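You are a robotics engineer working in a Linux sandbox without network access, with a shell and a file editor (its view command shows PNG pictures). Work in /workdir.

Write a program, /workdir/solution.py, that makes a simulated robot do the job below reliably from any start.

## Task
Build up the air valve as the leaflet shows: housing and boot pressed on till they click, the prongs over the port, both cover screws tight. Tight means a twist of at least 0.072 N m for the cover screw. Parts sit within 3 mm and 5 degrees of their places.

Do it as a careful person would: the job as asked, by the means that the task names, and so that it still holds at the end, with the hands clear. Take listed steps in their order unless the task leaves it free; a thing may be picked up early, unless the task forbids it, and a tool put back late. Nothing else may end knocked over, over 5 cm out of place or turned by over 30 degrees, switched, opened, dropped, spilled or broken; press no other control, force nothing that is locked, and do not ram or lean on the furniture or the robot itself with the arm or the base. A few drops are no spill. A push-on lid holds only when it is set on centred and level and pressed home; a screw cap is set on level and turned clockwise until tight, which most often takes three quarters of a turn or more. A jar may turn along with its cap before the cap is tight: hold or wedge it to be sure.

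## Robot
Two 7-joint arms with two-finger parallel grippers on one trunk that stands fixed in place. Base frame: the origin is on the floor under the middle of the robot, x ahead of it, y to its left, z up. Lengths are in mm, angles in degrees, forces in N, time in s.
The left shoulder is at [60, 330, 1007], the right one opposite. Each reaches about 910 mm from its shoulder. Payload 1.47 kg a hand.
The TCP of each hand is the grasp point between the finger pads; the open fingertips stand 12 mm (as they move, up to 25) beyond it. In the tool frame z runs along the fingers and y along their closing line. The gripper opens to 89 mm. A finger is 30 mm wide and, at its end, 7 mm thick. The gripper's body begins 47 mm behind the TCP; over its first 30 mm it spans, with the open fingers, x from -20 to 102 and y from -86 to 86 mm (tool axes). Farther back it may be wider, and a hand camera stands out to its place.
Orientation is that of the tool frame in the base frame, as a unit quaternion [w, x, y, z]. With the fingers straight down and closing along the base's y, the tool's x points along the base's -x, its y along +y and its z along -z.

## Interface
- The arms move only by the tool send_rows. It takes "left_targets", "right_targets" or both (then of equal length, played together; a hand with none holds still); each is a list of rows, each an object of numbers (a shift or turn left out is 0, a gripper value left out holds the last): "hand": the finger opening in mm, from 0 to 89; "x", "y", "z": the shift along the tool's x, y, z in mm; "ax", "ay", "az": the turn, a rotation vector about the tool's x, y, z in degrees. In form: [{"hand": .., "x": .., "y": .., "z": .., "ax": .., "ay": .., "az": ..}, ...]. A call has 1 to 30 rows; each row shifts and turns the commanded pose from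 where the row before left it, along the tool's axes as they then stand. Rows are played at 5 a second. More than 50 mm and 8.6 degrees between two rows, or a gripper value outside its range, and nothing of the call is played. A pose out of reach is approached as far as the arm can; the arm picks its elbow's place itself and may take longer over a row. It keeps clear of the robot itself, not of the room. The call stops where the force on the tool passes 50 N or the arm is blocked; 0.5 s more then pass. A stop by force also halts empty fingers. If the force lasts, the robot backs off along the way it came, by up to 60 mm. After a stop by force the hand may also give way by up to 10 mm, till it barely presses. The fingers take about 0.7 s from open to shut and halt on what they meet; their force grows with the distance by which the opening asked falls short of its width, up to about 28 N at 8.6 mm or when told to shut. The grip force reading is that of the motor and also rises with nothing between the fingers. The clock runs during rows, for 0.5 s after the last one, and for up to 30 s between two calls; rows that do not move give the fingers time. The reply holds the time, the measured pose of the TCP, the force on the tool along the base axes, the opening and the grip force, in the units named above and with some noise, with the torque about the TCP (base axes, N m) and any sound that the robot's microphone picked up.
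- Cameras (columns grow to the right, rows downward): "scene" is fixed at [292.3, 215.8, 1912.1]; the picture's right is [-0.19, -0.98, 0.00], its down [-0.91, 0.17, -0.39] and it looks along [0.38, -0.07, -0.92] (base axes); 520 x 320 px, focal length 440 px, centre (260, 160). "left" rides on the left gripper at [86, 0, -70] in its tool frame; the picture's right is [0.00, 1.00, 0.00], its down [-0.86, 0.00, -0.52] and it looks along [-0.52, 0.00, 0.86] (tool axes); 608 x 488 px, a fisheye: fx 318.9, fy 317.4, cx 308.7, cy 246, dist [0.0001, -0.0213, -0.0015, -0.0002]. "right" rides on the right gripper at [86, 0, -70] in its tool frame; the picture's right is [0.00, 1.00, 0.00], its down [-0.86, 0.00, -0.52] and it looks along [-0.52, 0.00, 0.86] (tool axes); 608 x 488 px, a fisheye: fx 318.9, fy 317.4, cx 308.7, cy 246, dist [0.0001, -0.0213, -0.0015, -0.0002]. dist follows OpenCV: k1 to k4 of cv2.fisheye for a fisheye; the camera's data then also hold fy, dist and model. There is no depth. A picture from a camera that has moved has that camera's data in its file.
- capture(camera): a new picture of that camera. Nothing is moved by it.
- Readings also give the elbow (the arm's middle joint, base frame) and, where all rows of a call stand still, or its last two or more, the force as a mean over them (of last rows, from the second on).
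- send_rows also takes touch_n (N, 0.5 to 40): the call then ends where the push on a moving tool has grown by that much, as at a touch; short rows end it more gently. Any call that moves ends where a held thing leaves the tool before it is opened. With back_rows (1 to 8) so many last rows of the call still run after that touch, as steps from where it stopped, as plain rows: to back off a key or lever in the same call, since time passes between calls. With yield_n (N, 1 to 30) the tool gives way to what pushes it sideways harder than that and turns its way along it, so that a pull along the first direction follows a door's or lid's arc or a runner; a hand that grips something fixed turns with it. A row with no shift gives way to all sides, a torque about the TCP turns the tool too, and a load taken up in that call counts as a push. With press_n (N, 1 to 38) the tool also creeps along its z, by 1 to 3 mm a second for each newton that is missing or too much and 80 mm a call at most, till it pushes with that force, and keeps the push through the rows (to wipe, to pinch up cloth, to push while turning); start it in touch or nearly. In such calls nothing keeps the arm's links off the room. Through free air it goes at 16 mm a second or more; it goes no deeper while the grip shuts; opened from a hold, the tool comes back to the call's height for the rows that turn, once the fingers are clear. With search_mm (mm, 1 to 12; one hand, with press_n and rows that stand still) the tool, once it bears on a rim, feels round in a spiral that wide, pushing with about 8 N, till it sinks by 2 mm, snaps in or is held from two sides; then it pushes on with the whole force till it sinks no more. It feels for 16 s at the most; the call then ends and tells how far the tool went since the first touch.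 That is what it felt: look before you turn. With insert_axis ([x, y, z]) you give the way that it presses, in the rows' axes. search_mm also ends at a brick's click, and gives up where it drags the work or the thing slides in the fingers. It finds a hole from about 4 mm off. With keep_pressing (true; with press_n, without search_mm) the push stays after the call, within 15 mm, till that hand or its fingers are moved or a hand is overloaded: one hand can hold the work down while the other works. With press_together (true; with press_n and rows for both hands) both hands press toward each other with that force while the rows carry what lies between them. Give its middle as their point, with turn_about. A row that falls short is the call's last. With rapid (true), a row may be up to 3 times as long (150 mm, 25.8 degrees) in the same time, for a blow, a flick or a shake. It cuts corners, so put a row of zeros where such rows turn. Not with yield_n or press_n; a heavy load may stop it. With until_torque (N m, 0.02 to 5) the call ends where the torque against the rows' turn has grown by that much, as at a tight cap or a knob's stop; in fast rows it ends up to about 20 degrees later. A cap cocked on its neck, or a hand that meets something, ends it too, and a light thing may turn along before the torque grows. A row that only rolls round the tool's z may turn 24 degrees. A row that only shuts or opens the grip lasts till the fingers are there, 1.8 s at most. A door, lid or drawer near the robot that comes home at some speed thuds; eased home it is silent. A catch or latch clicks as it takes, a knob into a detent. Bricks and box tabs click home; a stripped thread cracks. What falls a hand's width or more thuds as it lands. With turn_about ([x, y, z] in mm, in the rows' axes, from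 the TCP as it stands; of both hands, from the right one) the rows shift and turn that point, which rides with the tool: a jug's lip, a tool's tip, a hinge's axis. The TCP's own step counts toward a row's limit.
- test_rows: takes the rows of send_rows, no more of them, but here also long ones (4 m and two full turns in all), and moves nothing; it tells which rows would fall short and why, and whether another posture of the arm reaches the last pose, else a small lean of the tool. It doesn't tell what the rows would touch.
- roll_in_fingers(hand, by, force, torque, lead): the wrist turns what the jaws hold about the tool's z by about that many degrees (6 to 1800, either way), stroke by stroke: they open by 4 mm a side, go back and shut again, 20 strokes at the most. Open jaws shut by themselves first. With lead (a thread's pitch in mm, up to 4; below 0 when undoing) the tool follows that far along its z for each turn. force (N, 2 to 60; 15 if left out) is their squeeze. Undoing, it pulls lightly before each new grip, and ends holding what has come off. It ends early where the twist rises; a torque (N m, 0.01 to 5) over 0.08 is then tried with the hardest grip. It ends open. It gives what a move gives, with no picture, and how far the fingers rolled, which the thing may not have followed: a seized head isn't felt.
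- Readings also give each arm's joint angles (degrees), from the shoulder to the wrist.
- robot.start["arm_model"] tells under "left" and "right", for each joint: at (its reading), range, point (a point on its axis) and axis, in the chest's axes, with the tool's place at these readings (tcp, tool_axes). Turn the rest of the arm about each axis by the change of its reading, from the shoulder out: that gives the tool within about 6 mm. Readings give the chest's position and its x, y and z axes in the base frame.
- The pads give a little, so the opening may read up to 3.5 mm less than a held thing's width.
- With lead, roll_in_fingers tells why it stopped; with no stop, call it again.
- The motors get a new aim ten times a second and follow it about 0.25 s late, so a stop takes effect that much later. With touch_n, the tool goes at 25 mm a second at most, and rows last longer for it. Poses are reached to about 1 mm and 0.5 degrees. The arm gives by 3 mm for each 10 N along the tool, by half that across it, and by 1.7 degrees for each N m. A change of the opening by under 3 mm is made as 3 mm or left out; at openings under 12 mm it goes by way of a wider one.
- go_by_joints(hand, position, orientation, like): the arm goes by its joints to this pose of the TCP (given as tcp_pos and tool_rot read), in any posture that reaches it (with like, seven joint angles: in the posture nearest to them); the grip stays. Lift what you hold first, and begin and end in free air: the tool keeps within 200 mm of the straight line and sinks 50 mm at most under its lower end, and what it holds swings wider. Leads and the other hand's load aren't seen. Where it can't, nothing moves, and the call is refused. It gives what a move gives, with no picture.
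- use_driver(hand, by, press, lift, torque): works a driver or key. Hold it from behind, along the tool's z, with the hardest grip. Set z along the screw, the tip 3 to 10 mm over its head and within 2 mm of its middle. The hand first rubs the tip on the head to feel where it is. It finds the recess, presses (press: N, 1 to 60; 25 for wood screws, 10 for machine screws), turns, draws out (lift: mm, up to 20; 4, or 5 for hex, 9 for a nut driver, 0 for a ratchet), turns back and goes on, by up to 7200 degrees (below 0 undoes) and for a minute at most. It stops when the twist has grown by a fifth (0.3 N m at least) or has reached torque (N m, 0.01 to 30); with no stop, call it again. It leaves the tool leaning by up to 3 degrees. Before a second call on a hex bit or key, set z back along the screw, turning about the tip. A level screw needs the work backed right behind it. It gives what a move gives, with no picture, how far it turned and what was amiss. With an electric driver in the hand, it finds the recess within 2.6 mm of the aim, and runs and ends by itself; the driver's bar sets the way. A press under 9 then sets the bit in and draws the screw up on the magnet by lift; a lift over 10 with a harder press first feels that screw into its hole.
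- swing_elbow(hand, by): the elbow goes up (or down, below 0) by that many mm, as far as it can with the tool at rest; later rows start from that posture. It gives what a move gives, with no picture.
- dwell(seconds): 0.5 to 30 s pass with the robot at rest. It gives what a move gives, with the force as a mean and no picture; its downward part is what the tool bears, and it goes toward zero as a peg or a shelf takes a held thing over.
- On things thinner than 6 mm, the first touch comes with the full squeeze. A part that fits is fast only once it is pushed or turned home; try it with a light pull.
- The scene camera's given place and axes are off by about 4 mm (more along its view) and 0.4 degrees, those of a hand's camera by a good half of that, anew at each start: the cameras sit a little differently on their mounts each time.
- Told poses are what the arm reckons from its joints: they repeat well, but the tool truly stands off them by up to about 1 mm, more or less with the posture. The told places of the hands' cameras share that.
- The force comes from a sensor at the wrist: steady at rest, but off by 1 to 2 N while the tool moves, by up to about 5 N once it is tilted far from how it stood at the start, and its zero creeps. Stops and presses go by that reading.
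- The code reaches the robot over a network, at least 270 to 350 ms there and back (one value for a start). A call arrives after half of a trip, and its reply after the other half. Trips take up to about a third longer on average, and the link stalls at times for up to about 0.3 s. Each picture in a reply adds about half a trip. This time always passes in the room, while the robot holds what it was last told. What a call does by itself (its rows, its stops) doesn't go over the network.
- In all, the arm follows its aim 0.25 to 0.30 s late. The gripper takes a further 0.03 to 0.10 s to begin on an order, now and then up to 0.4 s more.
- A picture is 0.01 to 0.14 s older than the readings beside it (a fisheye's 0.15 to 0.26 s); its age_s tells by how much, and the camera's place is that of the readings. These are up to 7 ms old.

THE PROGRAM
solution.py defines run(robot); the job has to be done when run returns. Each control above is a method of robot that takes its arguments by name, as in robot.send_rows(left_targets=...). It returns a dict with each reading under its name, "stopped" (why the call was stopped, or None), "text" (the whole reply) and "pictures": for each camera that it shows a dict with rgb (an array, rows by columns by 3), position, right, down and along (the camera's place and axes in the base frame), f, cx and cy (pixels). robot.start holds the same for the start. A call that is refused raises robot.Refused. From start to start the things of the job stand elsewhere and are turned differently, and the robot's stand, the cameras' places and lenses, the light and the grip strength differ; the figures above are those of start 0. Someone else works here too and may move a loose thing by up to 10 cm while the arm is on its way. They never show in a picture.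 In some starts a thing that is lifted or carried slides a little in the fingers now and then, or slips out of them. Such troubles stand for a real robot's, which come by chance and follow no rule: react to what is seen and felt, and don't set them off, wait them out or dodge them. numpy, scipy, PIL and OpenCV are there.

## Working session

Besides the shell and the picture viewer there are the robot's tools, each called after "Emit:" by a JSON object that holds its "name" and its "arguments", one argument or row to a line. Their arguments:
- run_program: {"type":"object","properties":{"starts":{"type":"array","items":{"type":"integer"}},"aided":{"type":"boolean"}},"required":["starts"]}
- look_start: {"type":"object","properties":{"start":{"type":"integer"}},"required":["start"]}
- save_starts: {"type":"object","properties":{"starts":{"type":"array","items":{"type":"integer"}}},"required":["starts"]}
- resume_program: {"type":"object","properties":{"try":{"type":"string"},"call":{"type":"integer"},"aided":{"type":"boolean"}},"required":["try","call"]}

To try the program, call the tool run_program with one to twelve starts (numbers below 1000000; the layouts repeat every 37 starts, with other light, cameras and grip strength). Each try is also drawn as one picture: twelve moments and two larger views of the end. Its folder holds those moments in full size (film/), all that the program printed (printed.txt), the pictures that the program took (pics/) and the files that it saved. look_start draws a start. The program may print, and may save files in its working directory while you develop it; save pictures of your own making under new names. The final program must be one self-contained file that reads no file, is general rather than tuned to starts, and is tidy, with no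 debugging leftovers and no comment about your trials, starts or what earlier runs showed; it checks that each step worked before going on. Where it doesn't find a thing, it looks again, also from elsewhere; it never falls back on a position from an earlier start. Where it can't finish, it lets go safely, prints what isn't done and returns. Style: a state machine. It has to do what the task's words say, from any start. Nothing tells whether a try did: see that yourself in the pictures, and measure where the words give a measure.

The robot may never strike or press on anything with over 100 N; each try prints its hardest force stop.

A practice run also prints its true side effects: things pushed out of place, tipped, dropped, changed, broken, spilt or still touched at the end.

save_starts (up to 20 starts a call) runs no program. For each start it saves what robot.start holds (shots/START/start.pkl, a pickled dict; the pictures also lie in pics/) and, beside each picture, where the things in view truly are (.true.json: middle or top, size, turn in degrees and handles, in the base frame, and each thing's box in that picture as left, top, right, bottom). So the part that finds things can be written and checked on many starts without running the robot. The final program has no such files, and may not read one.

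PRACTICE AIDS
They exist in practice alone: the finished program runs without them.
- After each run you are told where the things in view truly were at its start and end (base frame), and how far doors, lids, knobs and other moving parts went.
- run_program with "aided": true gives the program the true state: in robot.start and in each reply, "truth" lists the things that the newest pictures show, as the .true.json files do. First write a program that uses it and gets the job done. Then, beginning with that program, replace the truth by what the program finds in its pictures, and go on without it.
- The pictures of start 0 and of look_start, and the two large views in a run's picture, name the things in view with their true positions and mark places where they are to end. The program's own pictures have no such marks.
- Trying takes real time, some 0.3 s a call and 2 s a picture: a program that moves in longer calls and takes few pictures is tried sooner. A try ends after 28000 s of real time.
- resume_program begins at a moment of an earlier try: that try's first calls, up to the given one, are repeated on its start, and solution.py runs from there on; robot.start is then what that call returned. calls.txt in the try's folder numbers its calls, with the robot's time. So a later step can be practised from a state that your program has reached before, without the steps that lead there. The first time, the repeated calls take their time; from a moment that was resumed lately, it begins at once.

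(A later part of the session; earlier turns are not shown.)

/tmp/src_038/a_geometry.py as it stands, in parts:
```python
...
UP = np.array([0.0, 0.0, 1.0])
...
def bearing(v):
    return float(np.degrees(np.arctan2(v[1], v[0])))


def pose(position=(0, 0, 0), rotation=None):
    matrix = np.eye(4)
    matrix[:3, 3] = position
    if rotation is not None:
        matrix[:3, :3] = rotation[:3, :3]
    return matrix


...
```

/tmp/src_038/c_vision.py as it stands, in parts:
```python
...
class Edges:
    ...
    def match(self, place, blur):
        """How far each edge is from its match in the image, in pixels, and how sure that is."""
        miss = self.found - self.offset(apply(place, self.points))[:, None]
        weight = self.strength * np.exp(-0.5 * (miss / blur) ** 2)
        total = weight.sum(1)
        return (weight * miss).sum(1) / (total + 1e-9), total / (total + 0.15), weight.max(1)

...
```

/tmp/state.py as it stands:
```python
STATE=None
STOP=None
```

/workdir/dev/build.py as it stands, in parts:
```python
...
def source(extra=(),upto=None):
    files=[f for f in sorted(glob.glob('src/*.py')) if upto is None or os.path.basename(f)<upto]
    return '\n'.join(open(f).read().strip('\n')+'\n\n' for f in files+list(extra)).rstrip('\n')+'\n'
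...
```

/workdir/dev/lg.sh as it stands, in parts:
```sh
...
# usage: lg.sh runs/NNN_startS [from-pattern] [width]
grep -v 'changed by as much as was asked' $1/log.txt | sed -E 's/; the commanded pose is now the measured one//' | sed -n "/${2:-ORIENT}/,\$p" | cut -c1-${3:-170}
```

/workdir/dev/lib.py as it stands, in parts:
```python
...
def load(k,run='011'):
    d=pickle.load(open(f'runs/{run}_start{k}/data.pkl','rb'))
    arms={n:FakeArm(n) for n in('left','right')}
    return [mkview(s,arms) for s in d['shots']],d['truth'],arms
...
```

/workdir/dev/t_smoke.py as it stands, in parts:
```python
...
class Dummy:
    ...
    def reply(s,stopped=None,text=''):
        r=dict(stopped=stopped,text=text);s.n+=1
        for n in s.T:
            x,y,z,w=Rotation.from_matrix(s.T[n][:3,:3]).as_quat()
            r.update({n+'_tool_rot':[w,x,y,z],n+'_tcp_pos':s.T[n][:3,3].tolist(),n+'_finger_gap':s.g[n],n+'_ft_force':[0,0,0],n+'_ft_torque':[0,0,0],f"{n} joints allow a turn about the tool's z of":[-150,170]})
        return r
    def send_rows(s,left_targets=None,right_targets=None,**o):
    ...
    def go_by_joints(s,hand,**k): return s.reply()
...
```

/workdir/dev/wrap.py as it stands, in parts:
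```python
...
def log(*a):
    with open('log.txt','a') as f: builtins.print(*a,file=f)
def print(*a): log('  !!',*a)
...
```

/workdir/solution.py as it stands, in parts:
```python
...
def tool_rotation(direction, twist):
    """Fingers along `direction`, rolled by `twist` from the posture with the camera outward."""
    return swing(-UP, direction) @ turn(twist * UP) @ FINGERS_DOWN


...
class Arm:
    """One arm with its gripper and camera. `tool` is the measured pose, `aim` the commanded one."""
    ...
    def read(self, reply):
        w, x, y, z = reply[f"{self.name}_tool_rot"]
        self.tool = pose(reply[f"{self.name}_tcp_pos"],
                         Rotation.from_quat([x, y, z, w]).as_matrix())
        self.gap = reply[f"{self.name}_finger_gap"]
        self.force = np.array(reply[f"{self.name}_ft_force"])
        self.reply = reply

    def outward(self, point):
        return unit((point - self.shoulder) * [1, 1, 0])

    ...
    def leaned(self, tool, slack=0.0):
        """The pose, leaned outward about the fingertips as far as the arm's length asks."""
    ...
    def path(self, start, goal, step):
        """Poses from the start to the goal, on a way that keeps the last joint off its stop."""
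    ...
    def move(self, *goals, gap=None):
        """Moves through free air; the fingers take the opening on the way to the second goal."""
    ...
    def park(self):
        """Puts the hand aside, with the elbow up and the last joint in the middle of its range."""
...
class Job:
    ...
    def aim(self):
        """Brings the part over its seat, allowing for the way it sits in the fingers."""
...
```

```bash
cd /workdir; cat > /tmp/ih.py <<'E'
import re,glob,numpy as np,collections
rows=collections.defaultdict(list)
for f in sorted(glob.glob('runs/038_start*/log.txt')):
    s=f.split('start')[1].split('/')[0]
    for l in open(f):
        if l[0]=='#': st=l.split(' call')[0]
        m=re.match(r'   in hand gap (\S+) (\S+) gf (\S+) d \[(.*?)\] \[(.*?)\] TRUE-me \[(.*?)\] tilt (\S+)/(\S+)',l)
        if m:
            d,r,e=[np.array(m.group(i).split(),float) for i in (4,5,6)]
            rows[' '.join(st.split()[2:])].append((s,st.split()[:2],m.group(1),m.group(2),d,r,e,m.group(7),m.group(8)))
for k,v in rows.items():
    print('==',k,len(v),'rms err',np.sqrt(np.mean([x[6]**2 for x in v],0)).round(1))
    for s,st,g,q,d,r,e,t1,t2 in v:
        if np.linalg.norm(d)>1.8 or np.linalg.norm(r)>4.5 and 'screw' not in k or np.linalg.norm(r)>9 or np.linalg.norm(e)>2.6: print('  ',s,*st,g,q,d,r,'err',e,t1,t2)
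E
python3 /tmp/ih.py; grep -n 'def pose_in_hand' -A32 src/*.py | cut -d- -f3-
```

```text
== inlet spring 28 rms err [0.5 1.3 2.1]
   37 #7 AIM 24.4 0.6 [-0.4 -0.1 -2.6] [ 0.6  7.6 -0.6] err [-0.7 -2.  -1.6] 1 8
   37 #8 SEAT 24.4 0.53 [3.9 0.1 0.6] [-0.4 15.1 -0.1] err [-0.8 -3.6  2.4] 8 15
   37 #9 AIM 24.4 0.43 [2.5 0.3 1.1] [-0.3  0.5  0.6] err [-0.6 -3.4  6.4] 22 1
   37 #9 AIM 24.4 0.45 [1.3 0.2 0.5] [-0.5  0.3  0.1] err [-1.3 -2.8  7.8] 23 1
   51 #6 PICK 24.8 0.47 [ 1.1  0.4 -0.8] [-1.9  7.1  2.2] err [-0.5 -0.6  0.4] 0 8
   62 #3 PICK 24.3 0.48 [ 1.2 -0.2 -1. ] [ 1.5  8.6 -1.7] err [-0.5 -2.2  0.5] 1 9
== inlet poppet 70 rms err [0.6 1.1 4. ]
   57 #11 PICK 0.0 0.22 [-5.9 -0.9 -4.4] [  2.9 -26.4   1.2] err [  3.    8.  -33.6] 0 26
== cover screw 37 rms err [0.8 0.9 1.1]
   53 #69 AIM 8.9 0.51 [-2.5 -0.1 -0.7] [ 0.  -5.4  0.5] err [-0.7  1.   2. ] 6 5
   64 #73 AIM 8.8 0.45 [-3.  -0.1  0.2] [-0.1 -2.2 -0.6] err [ 0.4 -0.1  2.8] 5 2
   64 #73 AIM 8.8 0.44 [-0.   0.1 -0.1] [-0.   0.  -0.9] err [-0.4 -0.   2.9] 3 1
== fibre gasket 35 rms err [0.4 0.5 0.4]
== piston housing 23 rms err [2.1 1.2 1.3]
   38 #49 PICK 9.9 0.18 [-0.1  0.7  0.1] [ 0.3  0.5 -0.8] err [-3.6  3.9  0.2] 34 22
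   38 #50 AIM 9.6 0.14 [ 0.1 -0.3  0.3] [-0.5  0.   0.2] err [-9.2  3.7 -5.4] 22 1
   57 #26 SEAT 13.6 0.64 [0.1 1.1 1.5] [-3.  0.  0.] err [-0.6  0.4  0.9] 3 3
   64 #32 PICK 10.8 0.46 [-2.1 -0.1 -0.1] [ 0.  -1.8 -1.8] err [ 0.5  1.1 -0.9] 5 2
   69 #49 PICK 11.2 0.41 [-1.7 -0.1  0.6] [-0.9 -2.1 -1.7] err [-0.3  1.1 -1.3] 6 2
== piston spring 18 rms err [0.5 0.6 1. ]
   57 #37 AIM 28.8 0.36 [0.4 0.1 0.2] [-1.6  0.3  0. ] err [-0.8  0.4 -3.3] 179 2
== valve piston 30 rms err [0.4 0.5 0.5]
== rubber buffer 20 rms err [0.8 0.6 1. ]
   57 #48 SEAT 33.5 0.57 [-1.1  0.3 -0.1] [ -1.5 -15.9  -0. ] err [1.  1.1 1.1] 14 16
   57 #50 SEAT 33.2 0.48 [-0.3 -0.3 -0.3] [  1.1 -18.8  -0.1] err [0.9 0.4 1.7] 15 18
   57 #51 AIM 33.2 0.57 [-0.2 -0.  -0.4] [-0.9  0.1 -0.6] err [0.9 0.6 2.5] 4 1
   69 #69 SEAT 32.8 0.63 [-0.6  0.1 -1.1] [ -1.  -15.9  -0.4] err [1.1 0.  1.5] 15 15
== thrust ring 14 rms err [0.7 0.7 0.5]
== top cover 23 rms err [1.5 0.7 1.8]
   51 #50 AIM 49.3 0.36 [0.4 0.2 0.2] [ 0.3 -0.4 -0. ] err [-1.4  0.9 -2.7] 5 0
   51 #51 SEAT 49.3 0.44 [ 0.5 -0.3  0.6] [-0.1 -0.2  2.5] err [-2.   0.7 -2.6] 1 1
   51 #52 AIM 49.3 0.48 [ 0.1 -0.   0.1] [-0.3 -0.1  0.4] err [-2.6  0.5 -2.4] 1 0
   51 #53 SEAT 49.3 0.48 [-0.4 -0.2 -0. ] [0.3 0.3 0.4] err [-2.4  0.6 -2.5] 1 1
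   51 #53 SEAT 49.3 0.48 [ 0.  -0.   0.2] [0.6 0.  0.4] err [-2.1  0.2 -3.4] 1 1
   51 #53 SEAT 49.3 0.49 [ 0.1 -0.2  0.1] [-0.5  0.2  0.5] err [-2.1  0.  -3.5] 1 1
   51 #53 SEAT 49.3 0.49 [-0.3 -0.2  0.1] [1.1 0.1 0.7] err [-2.8 -0.1 -2.9] 1 1
   51 #55 PUT_DOWN 49.3 0.43 [-0.2 -0.3  0.3] [ 0.7 -0.1 -0.3] err [-2.4  1.6 -3.3] 1 0
== plunger 14 rms err [0.4 0.9 0.5]
== dust boot 17 rms err [0.5 1.1 2.2]
   42 #76 SEAT 32.8 0.6 [ 0.7 -0.2 -2.7] [-0.9 -4.7 -0.3] err [-0.8  1.4 -0.6] 4 5
   57 #88 PICK 28.8 0.11 [0.2 0.1 0.1] [ 1.3 -0.   0.4] err [-1.4 -2.4 -5.9] 180 31
   57 #89 AIM 29.1 0.14 [-0.2  0.  -0.2] [-0.3  0.1  0. ] err [ 0.5  1.5 -6.3] 149 0
src/c_vision.py:170:def pose_in_hand(shape, hold, view):
    """A held part's pose in the tool's frame, and how well it shows there.

    It is taken to sit as it was grasped, unless it shows much better slid or swung.
    """
    skin, pad = apply(hold, shape.skin), gripper_boxes(view.gap)[0]
    distance = np.linalg.norm(np.maximum(np.maximum(pad[::2] - skin, skin - pad[1::2]), 0), axis=1)
    contact = apply(view.tool, skin[distance < distance.min() + 1].mean(0) * [1, 0, 1])
    place, closing = view.tool @ hold, view.tool[:3, 1]
    upward = unit(UP - closing * closing[2])
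    attempt = functools.partial(
        fit, shape, views=[view.with_fingers()], others=[(Gripper(view.gap), view.tool)],
        frame=pose(contact, np.column_stack([np.cross(closing, upward), closing, upward])))
    best, support = attempt(place, doubt=(0.4, 0.3, 0.3, 3, 0.5, 3), blurs=BLURS[3:])
    score = borne_out(support)
    needed = max(score + 0.16, 1.55 * score)
    for slide, swung in itertools.product((0, 4, 9), (0, -12, 12, -25, 25)):
        guess = shifted(turned(place, swung * closing, contact), -slide * upward)
        found, support = attempt(guess, doubt=(0.15, 0.3, 3, 3, 5, 3))
        if borne_out(support) > max(score, needed):
            best, score = found, borne_out(support)
    return inverse(view.tool) @ best, score


def calibrate(shape, place, views):
    """Finds the thing's pose and the true mounts of the cameras together."""
    arms = list({view.arm: None for view in views})
    doubt = np.array([5, 5, 0.12, 0.3, 0.3, 5] + [2, 2, 2, 0.3, 0.3, 0.3, 0.005] * len(arms))
    total = np.zeros(len(doubt))
    for blur in BLURS + BLURS[-1:]:
        edges = [Edges(view, shape, place, (), np.ceil(2.2 * blur)) for view in views]
        for _ in range(4):
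            about = apply(place, shape.centre)
```

```bash
cd /workdir; awk '/^#/{p=(substr($1,2)+0>=33)} p' runs/038_start38/log.txt | grep -v '^   fit d\|examine\|refine 1' | sed -E 's/stops so far: [0-9], the hardest at 50 N( \| )?//; s/; the commanded pose is now the measured one//' | grep -v '\] [a-z_]*: $' | cut -c1-170 | head -100
```

```text
#33 SURVEY fibre gasket call 321 t 753
    gasket[-12 110]t0 housing[123 157]t22 spring[102 374]t0 piston[ 50 299]t0 buffer[  63 -252]t0 ring[  63 -318]t2 cover[  49 -150]t2 screw[-153  -78]t81 screw[-77 -87]t
#34 LOCATE fibre gasket call 346 t 797
   at [-11.8 110.4   0. ] tilt 0.0 TRUE-me [ 0.2 -0.2  0.1] tilt 0/0
#35 PICK fibre gasket call 360 t 846
   RELAY(l s1 tau0 pt0 tw129>-40 o5 c18.3) ->t0 [-153.7 -138.4]
   seat(l s1 tau0 pt0 tw129>-25 o5 c17.3)
   feel 0 tool-goal [ 0.2 -0.2 -1.2] F [0.4 0.1 0.5] gap 68.5
   refine 5 f1.55 s1.02 d [-0.  0.  0.]
   feel 1 tool-goal [ 0.6 -0.3  2.4] F [-0.7  0.   1.4] gap 68.5
     [368] send_rows: stopped in row 1 (left hand): the held thing left the tool
  !! PICK: the fingers did not close well on the fibre gasket
#36 RECOVER fibre gasket call 369 t 863
#37 LOCATE fibre gasket call 370 t 865
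   at [-10.  110.4   0. ] tilt 0.0 TRUE-me [ 0.4 -0.1  0.1] tilt 0/0
#38 PICK fibre gasket call 383 t 896
   RELAY(l s1 tau5 pt5 tw136>-40 o3 c19.6) ->t0 [-153.7 -138.4]
   seat(l s1 tau5 pt5 tw136>-25 o3 c18.4)
   feel 0 tool-goal [-0.   0.2 -0.4] F [0.1 0.4 0.6] gap 66.4
   refine 5 f1.69 s0.98 d [-0.   0.1 -0.1]
   feel 1 tool-goal [ 0.1 -0.4  2. ] F [0.3 0.  1. ] gap 66.4
  !! PICK: the fingers did not close well on the fibre gasket
#39 RECOVER fibre gasket call 393 t 924
#40 LOCATE fibre gasket call 394 t 925
   at [-10.4 109.5   0. ] tilt 0.0 TRUE-me [-0.2 -0.3  0.1] tilt 0/0
#41 PICK fibre gasket call 408 t 959
   RELAY(l s1 tau0 pt0 tw130>-40 o5 c23.9) ->t0 [-153.7 -138.4]
   seat(l s1 tau0 pt0 tw130>-25 o5 c22.9)
   feel 0 tool-goal [-0.7  0.  -0.1] F [0.1 0.3 0.2] gap 68.8
   refine 5 f1.51 s0.99 d [-0.   0.1  0.1]
   feel 1 tool-goal [-0.3  0.3  2.4] F [-0.7 -0.4  1.7] gap 68.5
     [418] send_rows: stopped in row 1 (left hand): the held thing left the tool
     [419] send_rows: stopped in row 1 (left hand): the force on the tool passed its limit at 50 N (the readings are from after the stop)
  !! PICK: the fingers did not close well on the fibre gasket
#42 RECOVER fibre gasket call 419 t 981
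#43 LOCATE fibre gasket call 420 t 982
   at [ -9.2 110.5   0. ] tilt 0.0 TRUE-me [ 0.6 -0.3  0.1] tilt 0/0
#44 PICK fibre gasket call 433 t 1012
   RELAY(l s1 tau0 pt0 tw130>-40 o5 c21.9) ->t0 [-153.7 -138.4]
   seat(l s1 tau0 pt0 tw130>-25 o5 c20.9)
   feel 0 tool-goal [-0.4 -0.1 -0.6] F [0.3 0.3 0.5] gap 68.8
   refine 5 f1.53 s1.01 d [-0.   0.1  0. ]
   feel 1 tool-goal [ 0.1 -0.4  2.2] F [0.1 0.3 1.1] gap 68.8
   in hand gap 62.4 0.58 gf 27.3 d [-0.   0.4  0.1] [-0.1  0.  -0.1] TRUE-me [-0.3 -0.7  0. ] tilt 0/0
#45 AIM fibre gasket call 445 t 1031
   in hand gap 62.4 0.56 gf 27.7 d [-0.2 -0.7  0. ] [ 0.2 -0.2  0.3] TRUE-me [ 0.2 -0.2 -0.4] tilt 0/0
#46 SEAT fibre gasket call 448 t 1039
   feel 1 tool-goal [-0.1 -0.4  2.6] F [0.3 0.1 1.2] gap 62.4
   lowered [0. 0.] -> [-0.1 -0.5  0.1]
#47 VERIFY fibre gasket call 455 t 1050
   at [-0.3 -0.1  0.4] tilt 0.2 TRUE-me [-0.3 -0.7 -0.3] tilt 0/0
#48 LOCATE piston housing call 467 t 1073
   at [115.6 158.   -3.8] tilt 22.1 TRUE-me [ 0.1 -0.7 -0. ] tilt 22/22 yaw -88.0/2.3
#49 PICK piston housing call 473 t 1084
   seat(l s3 tau28 pt20 tw-43>-49 o10 c5.4)
   refine 3 f1.38 s1.30 d [-0.1  0.   0. ]
   feel 0 tool-goal [-0.3 -0.7  0.2] F [0.2 0.1 0.6] gap 23.7
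   in hand gap 9.9 0.18 gf 28.4 d [-0.1  0.7  0.1] [ 0.3  0.5 -0.8] TRUE-me [-3.6  3.9  0.2] tilt 34/22 yaw -73.0/3.2
#50 AIM piston housing call 483 t 1101
   in hand gap 9.6 0.14 gf 27.6 d [ 0.1 -0.3  0.3] [-0.5  0.   0.2] TRUE-me [-9.2  3.7 -5.4] tilt 22/1 yaw -69.0/-0.2
#51 SEAT piston housing call 486 t 1107
   feel 1 tool-goal [-0.  -0.9 24. ] F [-0.3 -0.1  1.5] gap 9.6
   lowered [0. 0.] -> [ 0.  -1.1 21.5]
   feel 1 tool-goal [ 0.5  0.1 25. ] F [-0.1  0.   0.3] gap 9.1
  !! SEAT: the piston housing left the fingers
#52 RECOVER piston housing call 497 t 1125
#53 VERIFY piston housing call 499 t 1128
  !! The piston housing is not on its seat.
#54 SURVEY piston housing call 505 t 1138
    housing[-133   38]t25 spring[102 374]t0 piston[ 50 299]t0 buffer[  63 -252]t1 ring[  63 -319]t0 cover[  49 -150]t0 screw[-77 -87]t80 screw[-154  -78]t81 plunger[-163 
#55 LOCATE piston housing call 530 t 1195
  !! The piston housing is not where it was.
#56 SURVEY piston housing call 540 t 1234
    housing[-132   35]t27 spring[102 374]t0 piston[ 50 299]t0 buffer[  63 -253]t0 ring[  63 -318]t0 cover[  48 -150]t0 screw[-153  -78]t81 screw[-77 -87]t81 plunger[-162 
#57 LOCATE piston housing call 565 t 1280
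  !! The piston housing is not where it was.
#58 SURVEY piston housing call 575 t 1322
  !! The piston housing was not seen on the bench.
    housing-t0 spring[102 374]t0 piston[ 50 299]t0 buffer[  63 -252]t0 ring[  63 -318]t2 cover[  49 -150]t0 screw[-153  -79]t80 screw[-77 -87]t81 plunger[   1 -252]t0 boo
#59 VERIFY piston housing call 600 t 1368
  !! The piston housing is not on its seat.
   cpu 30
#60 SURVEY piston housing call 613 t 1416
    housing[-133   31]t28 spring[102 374]t0 piston[ 49 299]t0 buffer[  63 -252]t1 ring[  63 -318]t0 cover[  49 -150]t0 screw[-77 -87]t83 screw[-154  -79]t81 plunger[-163 
#61 LOCATE piston housing call 638 t 1486
  !! The piston housing is not where it was.
#62 SURVEY piston housing call 651 t 1534
    housing[-133   33]t29 spring[102 375]t0 piston[ 50 299]t0 buffer[  63 -252]t1 ring[  63 -318]t2 cover[  49 -150]t0 screw[-153  -78]t81 screw[-77 -87]t81 plunger[-124 
#63 LOCATE piston housing call 676 t 1580
  !! The piston housing is not where it was.
#64 SURVEY piston housing call 690 t 1634
  !! The piston housing was not seen on the bench.
    housing-t0 spring[102 374]t0 piston[ 50 299]t0 buffer[  63 -252]t0 ring[  63 -318]t3 cover[  49 -150]t0 screw[-77 -87]t82 screw[-153  -78]t81 plunger[   1 -252]t0 boo
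#65 VERIFY piston housing call 715 t 1682
  !! The piston housing is not on its seat.
   cpu 27
#66 SURVEY piston housing call 728 t 1731
    housing[-133   34]t27 spring[103 375]t0 piston[ 50 299]t0 buffer[  63 -252]t0 ring[  63 -318]t0 cover[  49 -150]t0 screw[-77 -87]t84 screw[-153  -78]t81 plunger[-162 
#67 LOCATE piston housing call 753 t 1798
  !! The piston housing is not where it was.
```

```bash
cd /workdir; for f in runs/038_start*/log.txt; do awk -v s=${f:14:2} '/^#/{st=$1" "$2" "$3" "$4} /left the tool/ && st !~ /PRESS/ {sub(/stops so far[^|]*\| /,""); print s, st, $1,$5,$6, "LEFT"} /thud/ {print s, st, $1, "THUD"} /!!/ && !/PRESS|fell short|left the tool/ {print s, st, $0}' $f | cut -c1-120 | awk '{k=$0; gsub(/#[0-9]+/,"",k); if(c[k]++<2) print}'; done; python3 - <<'E'
import re,glob,numpy as np,collections
rows=collections.defaultdict(list)
for f in sorted(glob.glob('runs/03[78]_start*/log.txt')):
    for l in open(f):
        if l[0]=='#': st=l.split(' call')[0]
        m=re.match(r'   in hand gap (\S+) (\S+) gf',l)
        if m: rows[' '.join(st.split()[2:])].append(float(m.group(2)))
for k,v in rows.items(): print(k,len(v),np.sort(v)[:8],np.median(v))
E
```

```text
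37 #15 SEAT inlet poppet   !! SEAT: the inlet poppet would not go in
37 #21 SEAT inlet poppet   !! SEAT: the inlet poppet would not go in
37 #54 LOCATE inlet poppet   !! The inlet poppet is not where it was.
37 #55 FINISH inlet poppet   !! Not done: fit the inlet poppet, fit the fibre gasket, fit the piston housing, fit the pi
38 #23 AIM fibre gasket [243] row 12 LEFT
38 #23 AIM fibre gasket !! hand was LEFT
38 #25 VERIFY fibre gasket   !! The fibre gasket is not on its seat.
38 #28 PICK fibre gasket   !! PICK: the fingers did not close well on the fibre gasket
38 #31 PICK fibre gasket   !! PICK: the fingers did not close well on the fibre gasket
38 #35 PICK fibre gasket [368] row 1 LEFT
38 #41 PICK fibre gasket [418] row 1 LEFT
38 #51 SEAT piston housing   !! SEAT: the piston housing left the fingers
38 #53 VERIFY piston housing   !! The piston housing is not on its seat.
38 #55 LOCATE piston housing   !! The piston housing is not where it was.
38 #57 LOCATE piston housing   !! The piston housing is not where it was.
38 #58 SURVEY piston housing   !! The piston housing was not seen on the bench.
38 #59 VERIFY piston housing   !! The piston housing is not on its seat.
38 #64 SURVEY piston housing   !! The piston housing was not seen on the bench.
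38 #74 FINISH piston housing   !! Not done: fit the piston housing, fit the piston spring, fit the valve piston, fit the
41 #13 PICK fibre gasket [150] row 1 LEFT
41 #13 PICK fibre gasket   !! PICK: the fingers did not close well on the fibre gasket
41 #16 PICK fibre gasket   !! PICK: the fingers did not close well on the fibre gasket
41 #18 LOCATE fibre gasket   !! The fibre gasket is not where it was.
41 #24 PICK fibre gasket [238] row 1 LEFT
41 #80 LOCATE dust boot   !! The dust boot is not where it was.
41 #88 FINISH call 821   !! The valve is built up.
42 #82 FINISH call 751   !! The valve is built up.
46 #2 LOCATE cover screw   !! The cover screw is not where it was.
46 #28 AIM piston spring   !! The piston spring has shifted in the fingers.
46 #75 FINISH valve piston   !! Not done: fit the valve piston, fit the rubber buffer, fit the thrust ring, fit the top 
51 #47 LOCATE top cover   !! The top cover is not where it was.
51 #53 SEAT top cover   !! SEAT: the top cover would not go in
51 #88 FINISH call 908   !! The valve is built up.
53 #13 PICK fibre gasket [147] row 2 LEFT
53 #13 PICK fibre gasket !! hand was LEFT
53 #80 PICK dust boot   !! PICK: the fingers did not close well on the dust boot
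53 #89 FINISH call 731   !! The valve is built up.
57 #11 PICK inlet poppet [147] row 1 LEFT
57 #11 PICK inlet poppet   !! PICK: the inlet poppet is not in the fingers
57 #82 PICK dust boot   !! PICK: the fingers did not close well on the dust boot
57 #90 SEAT dust boot [870] THUD
57 #91 VERIFY dust boot   !! The dust boot is not on its seat.
57 #92 SURVEY dust boot   !! The dust boot was not seen on the bench.
57 #93 VERIFY dust boot   !! The dust boot is not on its seat.
57 #94 SURVEY dust boot   !! The dust boot was not seen on the bench.
57 #104 FINISH dust boot   !! Not done: fit the dust boot, press home the dust boot
62 #6 VERIFY inlet spring   !! The inlet spring is not on its seat.
62 #7 PICK inlet spring   !! PICK: no way was found to take the inlet spring
62 #9 VERIFY inlet spring   !! The inlet spring is not on its seat.
62 #10 PICK inlet spring   !! PICK: no way was found to take the inlet spring
62 #15 FINISH inlet spring   !! Not done: fit the inlet spring, fit the inlet poppet, fit the fibre gasket, fit the pist
64 #5 LOCATE cover screw   !! The cover screw is not where it was.
64 #9 LOCATE cover screw   !! The cover screw is not where it was.
64 #19 PICK inlet poppet [190] row 2 LEFT
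64 #19 PICK inlet poppet !! hand was LEFT
64 #96 FINISH call 827   !! Not done: press home the dust boot
67 #4 PUT_DOWN cover screw [79] row 6 LEFT
67 #4 PUT_DOWN cover screw !! hand was LEFT
67 #59 FINISH fibre gasket   !! Not done: fit the fibre gasket, fit the piston housing, fit the piston spring, fit the v
69 #5 LOCATE cover screw   !! The cover screw is not where it was.
69 #9 LOCATE cover screw   !! The cover screw is not where it was.
69 #18 PICK cover screw   !! PICK: the fingers did not close well on the cover screw
69 #31 PICK fibre gasket   !! PICK: the fingers did not close well on the fibre gasket
69 #34 PICK fibre gasket   !! PICK: the fingers did not close well on the fibre gasket
69 #37 PICK fibre gasket [290] row 1 LEFT
69 #93 PUT_DOWN cover screw [882] | stopped LEFT
69 #93 PUT_DOWN cover screw [882] THUD
69 #93 PUT_DOWN cover screw !! hand was LEFT
69 #129 FINISH call 1238   !! Not done: press home the dust boot
inlet spring 28 [0.28 0.31 0.31 0.33 0.34 0.34 0.37 0.37] 0.445
inlet poppet 70 [0.22 0.37 0.38 0.39 0.4  0.4  0.41 0.42] 0.48
cover screw 37 [0.2  0.22 0.23 0.24 0.24 0.25 0.26 0.26] 0.33
fibre gasket 35 [0.55 0.56 0.58 0.58 0.6  0.6  0.6  0.61] 0.65
piston housing 23 [0.14 0.18 0.41 0.46 0.49 0.51 0.52 0.61] 0.62
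piston spring 18 [0.36 0.41 0.44 0.47 0.47 0.49 0.5  0.52] 0.52
valve piston 30 [0.47 0.49 0.5  0.5  0.53 0.55 0.55 0.55] 0.605
rubber buffer 20 [0.4  0.42 0.42 0.43 0.44 0.45 0.45 0.47] 0.48
thrust ring 14 [0.49 0.5  0.55 0.57 0.57 0.58 0.59 0.59] 0.59
top cover 23 [0.35 0.36 0.41 0.43 0.44 0.44 0.45 0.46] 0.48
plunger 14 [0.37 0.39 0.42 0.42 0.44 0.45 0.45 0.47] 0.45999999999999996
dust boot 17 [0.11 0.14 0.36 0.39 0.41 0.42 0.43 0.43] 0.44
```

```bash
cd /workdir; cat > dev/seg.sh <<'E'
#!/bin/bash
# usage: seg.sh rundir from to [width] [extra grep -v]
awk -v a=$2 -v b=$3 '/^#/{n=substr($1,2)+0; p=(n>=a && n<=b)} p' runs/$1/log.txt | grep -v "^   fit d\|refine 1${5:+\\|$5}" | sed -E 's/stops so far: [0-9], the hardest at [0-9]+ N( \| )?//; s/; the commanded pose is now the measured one//; s/ call [0-9]+ t / t/; s/  +/ /g' | grep -v '\] [a-z_]*: $' | cut -c1-${4:-150}
E
chmod +x dev/seg.sh; dev/seg.sh 038_start57 81 90; echo; dev/seg.sh 038_start53 79 84 150 examine; echo;  dev/seg.sh 038_start51 47 58 150 'examine\|refine'| head -60
```

```text
#81 LOCATE dust boot t1825
 examine dust boot f1.09 s1.05 u0.0 t180
 at [ 10.8 -408. 9. ] tilt 180.0 TRUE-me [ 0.4 0.4 -0.5] tilt 180/180
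#82 PICK dust boot t1838
 RELAY(r s2 tau125 pt55 tw-120>90 o10 c10.1) ->t90 [-154. -19.4]
 RELAY(r s2 tau125 pt55 tw-120>90 o10 c10.1) ->t90 [-154. -19.4]
 refine 3 f1.31 s0.90 d [ 0.1 0.3 -0.1]
 feel 1 tool-goal [0.5 0.2 1.4] F [0. 0.5 0.9] gap 40.4
 !! PICK: the fingers did not close well on the dust boot
#83 RECOVER dust boot t1863
#84 LOCATE dust boot t1865
 examine dust boot f1.18 s1.06 u0.0 t180
 at [ 11.3 -408.2 9. ] tilt 180.0 TRUE-me [-0.2 0.5 -0.5] tilt 180/180
#85 PICK dust boot t1879
 RELAY(r s2 tau145 pt35 tw19>-90 o10 c10.1) ->t90 [-154. -19.4]
 RELAY(r s2 tau145 pt35 tw19>-90 o10 c10.1) ->t90 [-154. -19.4]
 refine 3 f1.02 s0.94 d [ 0. -0. -0.3]
 feel 0 tool-goal [ 0.2 -0.2 -0.4] F [-0.1 0.6 0.2] gap 40.4
#86 PUT_DOWN dust boot t1909
 feel 1 tool-goal [0.3 0.5 3.8] F [-0.2 0.4 0.8] gap 28.8
#87 LOCATE dust boot t1924
 examine dust boot f1.02 s0.61 u1.1 t31
 at [-152.3 -53.7 -4.8] tilt 30.6 TRUE-me [-0.1 -2.7 -6.2] tilt 180/31
#88 PICK dust boot t1950
 seat(r s0 tau16 pt15 tw62>36 o10 c1.3)
 refine 4 f0.86 s0.59 d [ 0.6 -0.9 0.1]
 feel 0 tool-goal [ 0.5 -0.7 0.1] F [-0.3 0.4 0.7] gap 40.8
 in hand gap 28.8 0.11 gf 2.1 d [0.2 0.1 0.1] [ 1.3 -0. 0.4] TRUE-me [-1.4 -2.4 -5.9] tilt 180/31
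#89 AIM dust boot t1970
 in hand gap 29.1 0.14 gf 2.2 d [-0.2 0. -0.2] [-0.3 0.1 0. ] TRUE-me [ 0.5 1.5 -6.3] tilt 149/0
#90 SEAT dust boot t1977
 feel 1 tool-goal [ 0.4 0.1 38.4] F [-0.3 0.6 0.8] gap 28.8
 [868] send_rows: the right tool went since the first touch: [-0.2, -1.7, -0.2]
 pressed 8 d [ -0.7 -1.9 -39.4] z 945.5 F [2.4 2.6 8. ] gap 28.8 t 2009
 eased z 946.0 F [1.4 1.6 4.5]
 lowered [0. 0.] -> [-1. -1.8 -3. ]
 [870] send_rows: heard: thud

#79 LOCATE dust boot t1622
 at [ -82.6 -368.2 -4.2] tilt 27.5 TRUE-me [-0.5 0.5 -0.1] tilt 29/27
#80 PICK dust boot t1635
 seat(r s0 tau0 pt27 tw-69>24 o10 c0.9)
 refine 3 f1.33 s1.14 d [-0.1 0. -0. ]
 feel 0 tool-goal [-0.1 -0.2 1.4] F [0.4 1.1 1.7] gap 41.3
 !! PICK: the fingers did not close well on the dust boot
#81 RECOVER dust boot t1653
#82 LOCATE dust boot t1654
 at [ -82.6 -368.8 -4.5] tilt 26.9 TRUE-me [-0.6 1. 0.1] tilt 28/27
#83 PICK dust boot t1665
 seat(r s0 tau5 pt26 tw-10>24 o10 c1.2)
 refine 3 f1.30 s1.14 d [-0.2 -0.1 -0. ]
 feel 1 tool-goal [-0.6 -1.6 1.6] F [-0.2 1. 0.5] gap 40.8
 in hand gap 29.2 0.41 gf 3.2 d [-1. 0.2 -0.5] [-0.5 0. 0.1] TRUE-me [0.3 0.3 0.4] tilt 25/27
#84 AIM dust boot t1684
 in hand gap 29.2 0.5 gf 3.3 d [-0.3 0.1 -0.2] [0.3 0. 0. ] TRUE-me [0.5 0.7 0.8] tilt 1/0

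#47 LOCATE top cover t753
 !! The top cover is not where it was.
 at [ 43. -204.6 0. ] tilt 0.0 TRUE-me [-1.4 0.3 -0.1] tilt 0/0 yaw -85.0/5.0
#48 LOCATE top cover t766
 at [ 44.9 -205.2 4.1] tilt 8.3 TRUE-me [-1.5 0.1 -3.2] tilt 0/8 yaw -85.0/6.7
#49 PICK top cover t779
 seat(l s0 tau23 pt31 tw-8>-15 o10 c1.6)
 feel 0 tool-goal [ 0.7 0.6 -0.4] F [ 0.6 -0.7 2.4] gap 60.8
 in hand gap 49.3 0.35 gf 27.4 d [0.5 0.3 0.5] [ 1.3 -0.4 0.2] TRUE-me [-1.4 0.2 -2. ] tilt 0/5 yaw -85.0/6.4
#50 AIM top cover t823
 in hand gap 49.3 0.36 gf 28.1 d [0.4 0.2 0.2] [ 0.3 -0.4 -0. ] TRUE-me [-1.4 0.9 -2.7] tilt 5/0 yaw -92.0/-0.7
#51 SEAT top cover t829
 feel 1 tool-goal [-0.1 0.4 5.8] F [ 1.1 -1.1 1. ] gap 49.3
 feel 1 tool-goal [0.2 0.4 5.7] F [ 0.4 -0.6 2.2] gap 49.3
 lowered [0. 0.] -> [0.2 0.3 3.2]
 feel 1 tool-goal [0.6 0.2 6.8] F [ 0.9 -0.7 0.8] gap 49.3
 lowered [-1. 0.2] -> [-0.2 0.6 4.3]
 feel 1 tool-goal [ 0.1 -0.5 5.3] F [ 0.5 -0.5 2.5] gap 49.3
 feel 1 tool-goal [-0.6 -0. 5.3] F [ 0.4 -0.7 2.4] gap 49.3
 lowered [ 0.8 -0.5] -> [ 0.1 -0.7 2.8]
 feel 1 tool-goal [ 0.8 -0.3 6.4] F [ 1.7 -0.9 0.1] gap 49.3
 lowered [-1. 0.] -> [-0.1 -0.3 3.9]
 feel 1 tool-goal [-0. -0.6 5.7] F [ 0.1 -0.5 2.3] gap 49.3
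 feel 1 tool-goal [-0.1 -0.4 5.6] F [ 0.8 -0.5 3.1] gap 49.3
 lowered [ 1.2 -0.2] -> [ 1.2 -0.7 3.1]
 feel 1 tool-goal [ 0.5 -0.5 7.4] F [ 1.8 -0.6 1.5] gap 49.3
 lowered [-1.2 0.2] -> [-0.8 -0.1 4.9]
 in hand gap 49.3 0.44 gf 27.6 d [ 0.5 -0.3 0.6] [-0.1 -0.2 2.5] TRUE-me [-2. 0.7 -2.6] tilt 1/1 yaw -91.0/-2.7
#52 AIM top cover t882
 in hand gap 49.3 0.48 gf 28.3 d [ 0.1 -0. 0.1] [-0.3 -0.1 0.4] TRUE-me [-2.6 0.5 -2.4] tilt 1/0 yaw -89.0/-1.2
#53 SEAT top cover t886
 feel 1 tool-goal [0.6 0. 7.1] F [ 1.3 -0.7 2. ] gap 49.3
 lowered [0. 0.] -> [0.3 0.1 4.6]
 feel 1 tool-goal [0.1 0.1 7.5] F [ 0.7 -0.8 1.4] gap 49.3
 lowered [-0.8 0.2] -> [-0.4 0.3 5. ]
 feel 1 tool-goal [ 0.4 -0.4 6.9] F [ 0.4 -0.3 2.1] gap 49.3
 lowered [ 1.2 -0.5] -> [ 1.4 -0.8 4.4]
 feel 1 tool-goal [ 1. -0. 6.3] F [ 0.8 -0.3 2.6] gap 49.3
 lowered [-0.5 -0.8] -> [ 0.7 -0.7 3.8]
 feel 1 tool-goal [-0.2 0.6 9.4] F [ 1.4 -0.5 2.7] gap 49.3
 lowered [-0.5 -0.8] -> [-1.1 -0.1 6.9]
 feel 1 tool-goal [ 0.2 -0.1 6.2] F [ 0.8 -0.5 2.6] gap 49.3
 lowered [1.2 0.5] -> [1.6 0.5 3.7]
 in hand gap 49.3 0.48 gf 27.3 d [-0.4 -0.2 -0. ] [0.3 0.3 0.4] TRUE-me [-2.4 0.6 -2.5] tilt 1/1 yaw -88.0/-0.6
 feel 1 tool-goal [ 0.1 -0.9 6.3] F [ 0.9 -0.7 2.1] gap 49.3
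 lowered [0.5 1. ] -> [0.5 0. 3.8]
 feel 1 tool-goal [ 0.5 -0.2 6.5] F [ 1.8 -1.4 1.8] gap 49.3
 lowered [0.5 1. ] -> [1.1 0.9 4. ]
 feel 1 tool-goal [ 0.1 -0.2 7.1] F [ 3.2 -1.9 0. ] gap 49.3
 lowered [0.2 1.2] -> [0.3 0.8 4.6]
 feel 1 tool-goal [0.2 0.4 6.3] F [ 0.9 -0.5 2.2] gap 49.3
 lowered [ 2. -0.2] -> [2.3 0.2 3.8]
 feel 1 tool-goal [ 0.1 -0.1 6.1] F [ 0.6 -0.4 2.7] gap 49.3
 feel 1 tool-goal [0.1 0.1 6.5] F [ 1.1 -0.6 2.7] gap 49.3
 lowered [1.5 0. ] -> [1.5 0. 4. ]
 feel 1 tool-goal [-0.2 -0.2 7.2] F [ 0.7 -0.6 0.8] gap 49.3
 lowered [2. 1.2] -> [1.7 0.9 4.7]
 in hand gap 49.3 0.48 gf 27.1 d [ 0. -0. 0.2] [0.6 0. 0.4] TRUE-me [-2.1 0.2 -3.4] tilt 1/1 yaw -88.0/-0.5
 feel 1 tool-goal [0. 0.4 6.4] F [ 1.1 -0.4 2. ] gap 49.3
 lowered [ 2.2 -0.5] -> [ 2.3 -0.1 3.9]
```

```bash
cd /workdir; cat dev/mk.py dev/build.py dev/ed.py; cat src/a_geometry.py | sed -n 1,108p | grep -n '^def \|^import\|^from' | tr '\n' ' '; python3 - <<'E'
import pickle
for s in (64,69,51):
    d=pickle.load(open(f'runs/038_start{s}/data.pkl','rb'))
    for sh in d['shots'][::-1]:
        t=[(x['centre'],x.get('size')) for x in sh['truth'] if x['name'].endswith('screw')]
        if len(t)==2: print(s,t);break
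E
```

```text
"""mk.py [rundir stateindex] [--stop 'expr']: build solution.py with the dev wrapper"""
import sys,pickle,base64,subprocess,os
os.chdir('/workdir');a=sys.argv[1:];stop='None'
if '--stop' in a: i=a.index('--stop');stop='lambda job,name: '+a[i+1];a=a[:i]+a[i+2:]
state='None'
if a:
    st=pickle.load(open(f'{a[0]}/data.pkl','rb'))['states'][int(a[1])]
    if len(a)>2: st['state']=a[2]
    state=repr(base64.b64encode(pickle.dumps(st)).decode());print('resume at call',st['n'],st['state'])
open('/tmp/state.py','w').write(f'STATE={state}\nSTOP={stop}\n')
subprocess.run(['python3','dev/build.py','/tmp/state.py','dev/wrap.py'],check=True)
import sys,glob,os
os.chdir('/workdir')
def source(extra=(),upto=None):
    files=[f for f in sorted(glob.glob('src/*.py')) if upto is None or os.path.basename(f)<upto]
    return '\n'.join(open(f).read().strip('\n')+'\n\n' for f in files+list(extra)).rstrip('\n')+'\n'
if __name__=='__main__':
    open('solution.py','w').write(source(sys.argv[1:]))
    import py_compile; py_compile.compile('solution.py',cfile='/tmp/x.pyc',doraise=True)
def sub(path, a, b):
    path=path if '/' in path else __import__('glob').glob(f'/workdir/src/{path}*')[0]
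    s=open(path).read(); assert s.count(a)==1, (path,s.count(a),a); open(path,'w').write(s.replace(a,b,1))
def between(path, a, b, new):
    path=path if '/' in path else __import__('glob').glob(f'/workdir/src/{path}*')[0]
    s=open(path).read(); i=s.index(a); j=s.index(b,i+1) if b else len(s); open(path,'w').write(s[:i]+new+s[j:])
9:import contextlib 10:import copy 11:import functools 12:import itertools 13:from dataclasses import dataclass, field, replace 14:from enum import Enum, auto 16:import cv2 17:import numpy as np 18:from scipy import fft, ndimage 19:from scipy.spatial.transform import Rotation 30:def unit(v): 35:def turn(vector): 39:def turn_of(matrix): 43:def swing(a, b): 51:def angle(a, b): 55:def wrap(degrees): 59:def heading(degrees): 63:def bearing(v): 67:def pose(position=(0, 0, 0), rotation=None): 75:def inverse(matrix): 79:def apply(matrix, points): 83:def shifted(matrix, by): 87:def raised(matrix, by): 91:def turned(matrix, vector, about): 97:def tilt_of(matrix): 101:def span(low, high, step): 105:def lattice(*axes): 64 [([702.0, 28.0, 903.0], [9.0, 9.0, 18.0]), ([705.0, -65.0, 900.0], [9.0, 9.0, 18.0])]
69 [([707.0, -65.0, 902.0], [9.0, 9.0, 18.0]), ([701.0, 28.0, 903.0], [9.0, 9.0, 18.0])]
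51 [([703.0, 127.0, 900.0], [9.0, 9.0, 18.0]), ([702.0, 34.0, 900.0], [9.0, 9.0, 18.0])]
```

```bash
cd /workdir; cat > /tmp/exp_post.py <<'E'
def log(*a):
    with open('log.txt','a') as f: print(*a,file=f)
np.set_printoptions(precision=0,suppress=True,linewidth=200)
def run(robot):
    arms=[Arm(robot,'left'),Arm(robot,'right')]
    for arm in [a for a in arms if not a.park()]: arm.park()
    def J(A,tag):
        extra=[l for l in A.reply['text'].split('\n') if 'reach' in l or 'stopped' in l]
        log(A.name[0],tag,np.array(A.reply[A.name+'_joint angles']),'elbow',np.array(A.reply[A.name+'_elbow']),'tcp',A.tool[:3,3],round(A.reply['time_s']),str(extra)[:150] if extra else '')
    def go(A,x,y,z,tw=0):
        p=np.array([x,y*A.side,z],float)
        try: A.move(A.leaned(pose(p,tool_rotation(-UP,bearing(A.outward(p))+tw))))
        except Trouble as t: log(t)
        J(A,f'go {x} {y} {z} {tw}')
    def gbj(A,like,tag):
        x,y,z,w=Rotation.from_matrix(A.aim[:3,:3]).as_quat()
        try:
            A.read(robot.go_by_joints(hand=A.name,position=A.aim[:3,3].tolist(),orientation=[w,x,y,z],like=like));A.aim=A.tool;J(A,tag)
        except robot.Refused as e: log(tag,'refused',str(e)[:300])
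    for A in arms:
        J(A,'parked')
        for p in [(620,30,1030),(450,380,1030),(400,380,1030,90),(620,30,1030,-60),(400,100,1030),(720,330,1030),(380,330,1100),(680,400,1030),(400,450,1030),(650,100,1030)]: go(A,*p)
        for by in (150,-100,200):
            A.read(robot.swing_elbow(hand=A.name,by=by));A.aim=A.tool;J(A,f'swing {by}')
        go(A,550,330,1100)
        gbj(A,[150,-20,-150,100,0,80,0],'flip')
        go(A,600,200,1050);go(A,620,30,1030);go(A,600,450,1050)
        gbj(A,[0,20,0,100,0,80,0],'unflip')
        go(A,550,330,1100)
        gbj(A,[-150,-20,150,100,0,80,0],'flip')
        go(A,620,30,1030)
        try: A.move(A.home)
        except Trouble as t: log(t)
        J(A,'home');log(A.park());J(A,'parked')
        for by,n in ((48,2),(-48,2)):
            r=robot.send_rows(**{A.name+'_targets':[dict(x=1e-12,ax=1e-11,az=by/n)]*n});A.read(r);J(A,'roll')
E
python3 - <<'E'
import sys;sys.path.insert(0,'dev')
import build
open('/workdir/solution.py','w').write(build.source(['/tmp/exp_post.py'],'e'))
E
sed -n 20,29p src/a_geometry.py
```

```text
# ------------------------------------------------------------------------------------ geometry

UP = np.array([0.0, 0.0, 1.0])


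class Trouble(Exception):
    """A step did not go as planned."""
```

Emit:
{"name": "run_program", "arguments": {
  "starts": [30],
  "aided": true
}}

```text
start 30: the program ran to its end; ended at 156 s after 54 calls; force stops 0; side effects: none; picture: runs/039_start30/film.png
truly, at the start (base frame, mm): inlet spring middle [776.0, 359.0, 752.0], turned -54.0 degrees; inlet poppet middle [583.0, 92.0, 770.0], turned -90.0 degrees; fibre gasket middle [590.0, 295.0, 761.0], turned -90.0 degrees; piston spring middle [544.0, 151.0, 770.0], turned -175.0 degrees; valve piston middle [670.0, 379.0, 763.0], turned -8.0 degrees; rubber buffer middle [707.0, -272.0, 759.0], turned -90.0 degrees; thrust ring middle [707.0, -338.0, 762.0], turned -90.0 degrees; top cover middle [693.0, -170.0, 767.0], turned -90.0 degrees; plunger middle [645.0, -272.0, 771.0], turned -90.0 degrees; piston housing middle [687.0, 145.0, 780.0], turned -90.0 degrees; dust boot middle [593.0, -398.0, 750.0], turned 1.0 degrees; cross screwdriver middle [570.0, -245.0, 767.0], turned -90.0 degrees; mounted air valve middle [643.0, -20.0, 802.0], turned -90.0 degrees; valve board middle [645.0, -20.0, 752.0], turned -90.0 degrees
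truly, at the end (base frame, mm): inlet spring middle [776.0, 359.0, 752.0], turned -54.0 degrees; inlet poppet middle [583.0, 92.0, 770.0], turned -90.0 degrees; fibre gasket middle [590.0, 295.0, 761.0], turned -90.0 degrees; piston spring middle [544.0, 151.0, 770.0], turned -175.0 degrees; valve piston middle [670.0, 379.0, 763.0], turned -8.0 degrees; rubber buffer middle [707.0, -272.0, 759.0], turned -90.0 degrees; thrust ring middle [707.0, -338.0, 762.0], turned -90.0 degrees; top cover middle [693.0, -170.0, 767.0], turned -90.0 degrees; plunger middle [645.0, -272.0, 771.0], turned -90.0 degrees; piston housing middle [687.0, 145.0, 780.0], turned -90.0 degrees; dust boot middle [593.0, -398.0, 750.0], turned 1.0 degrees
```

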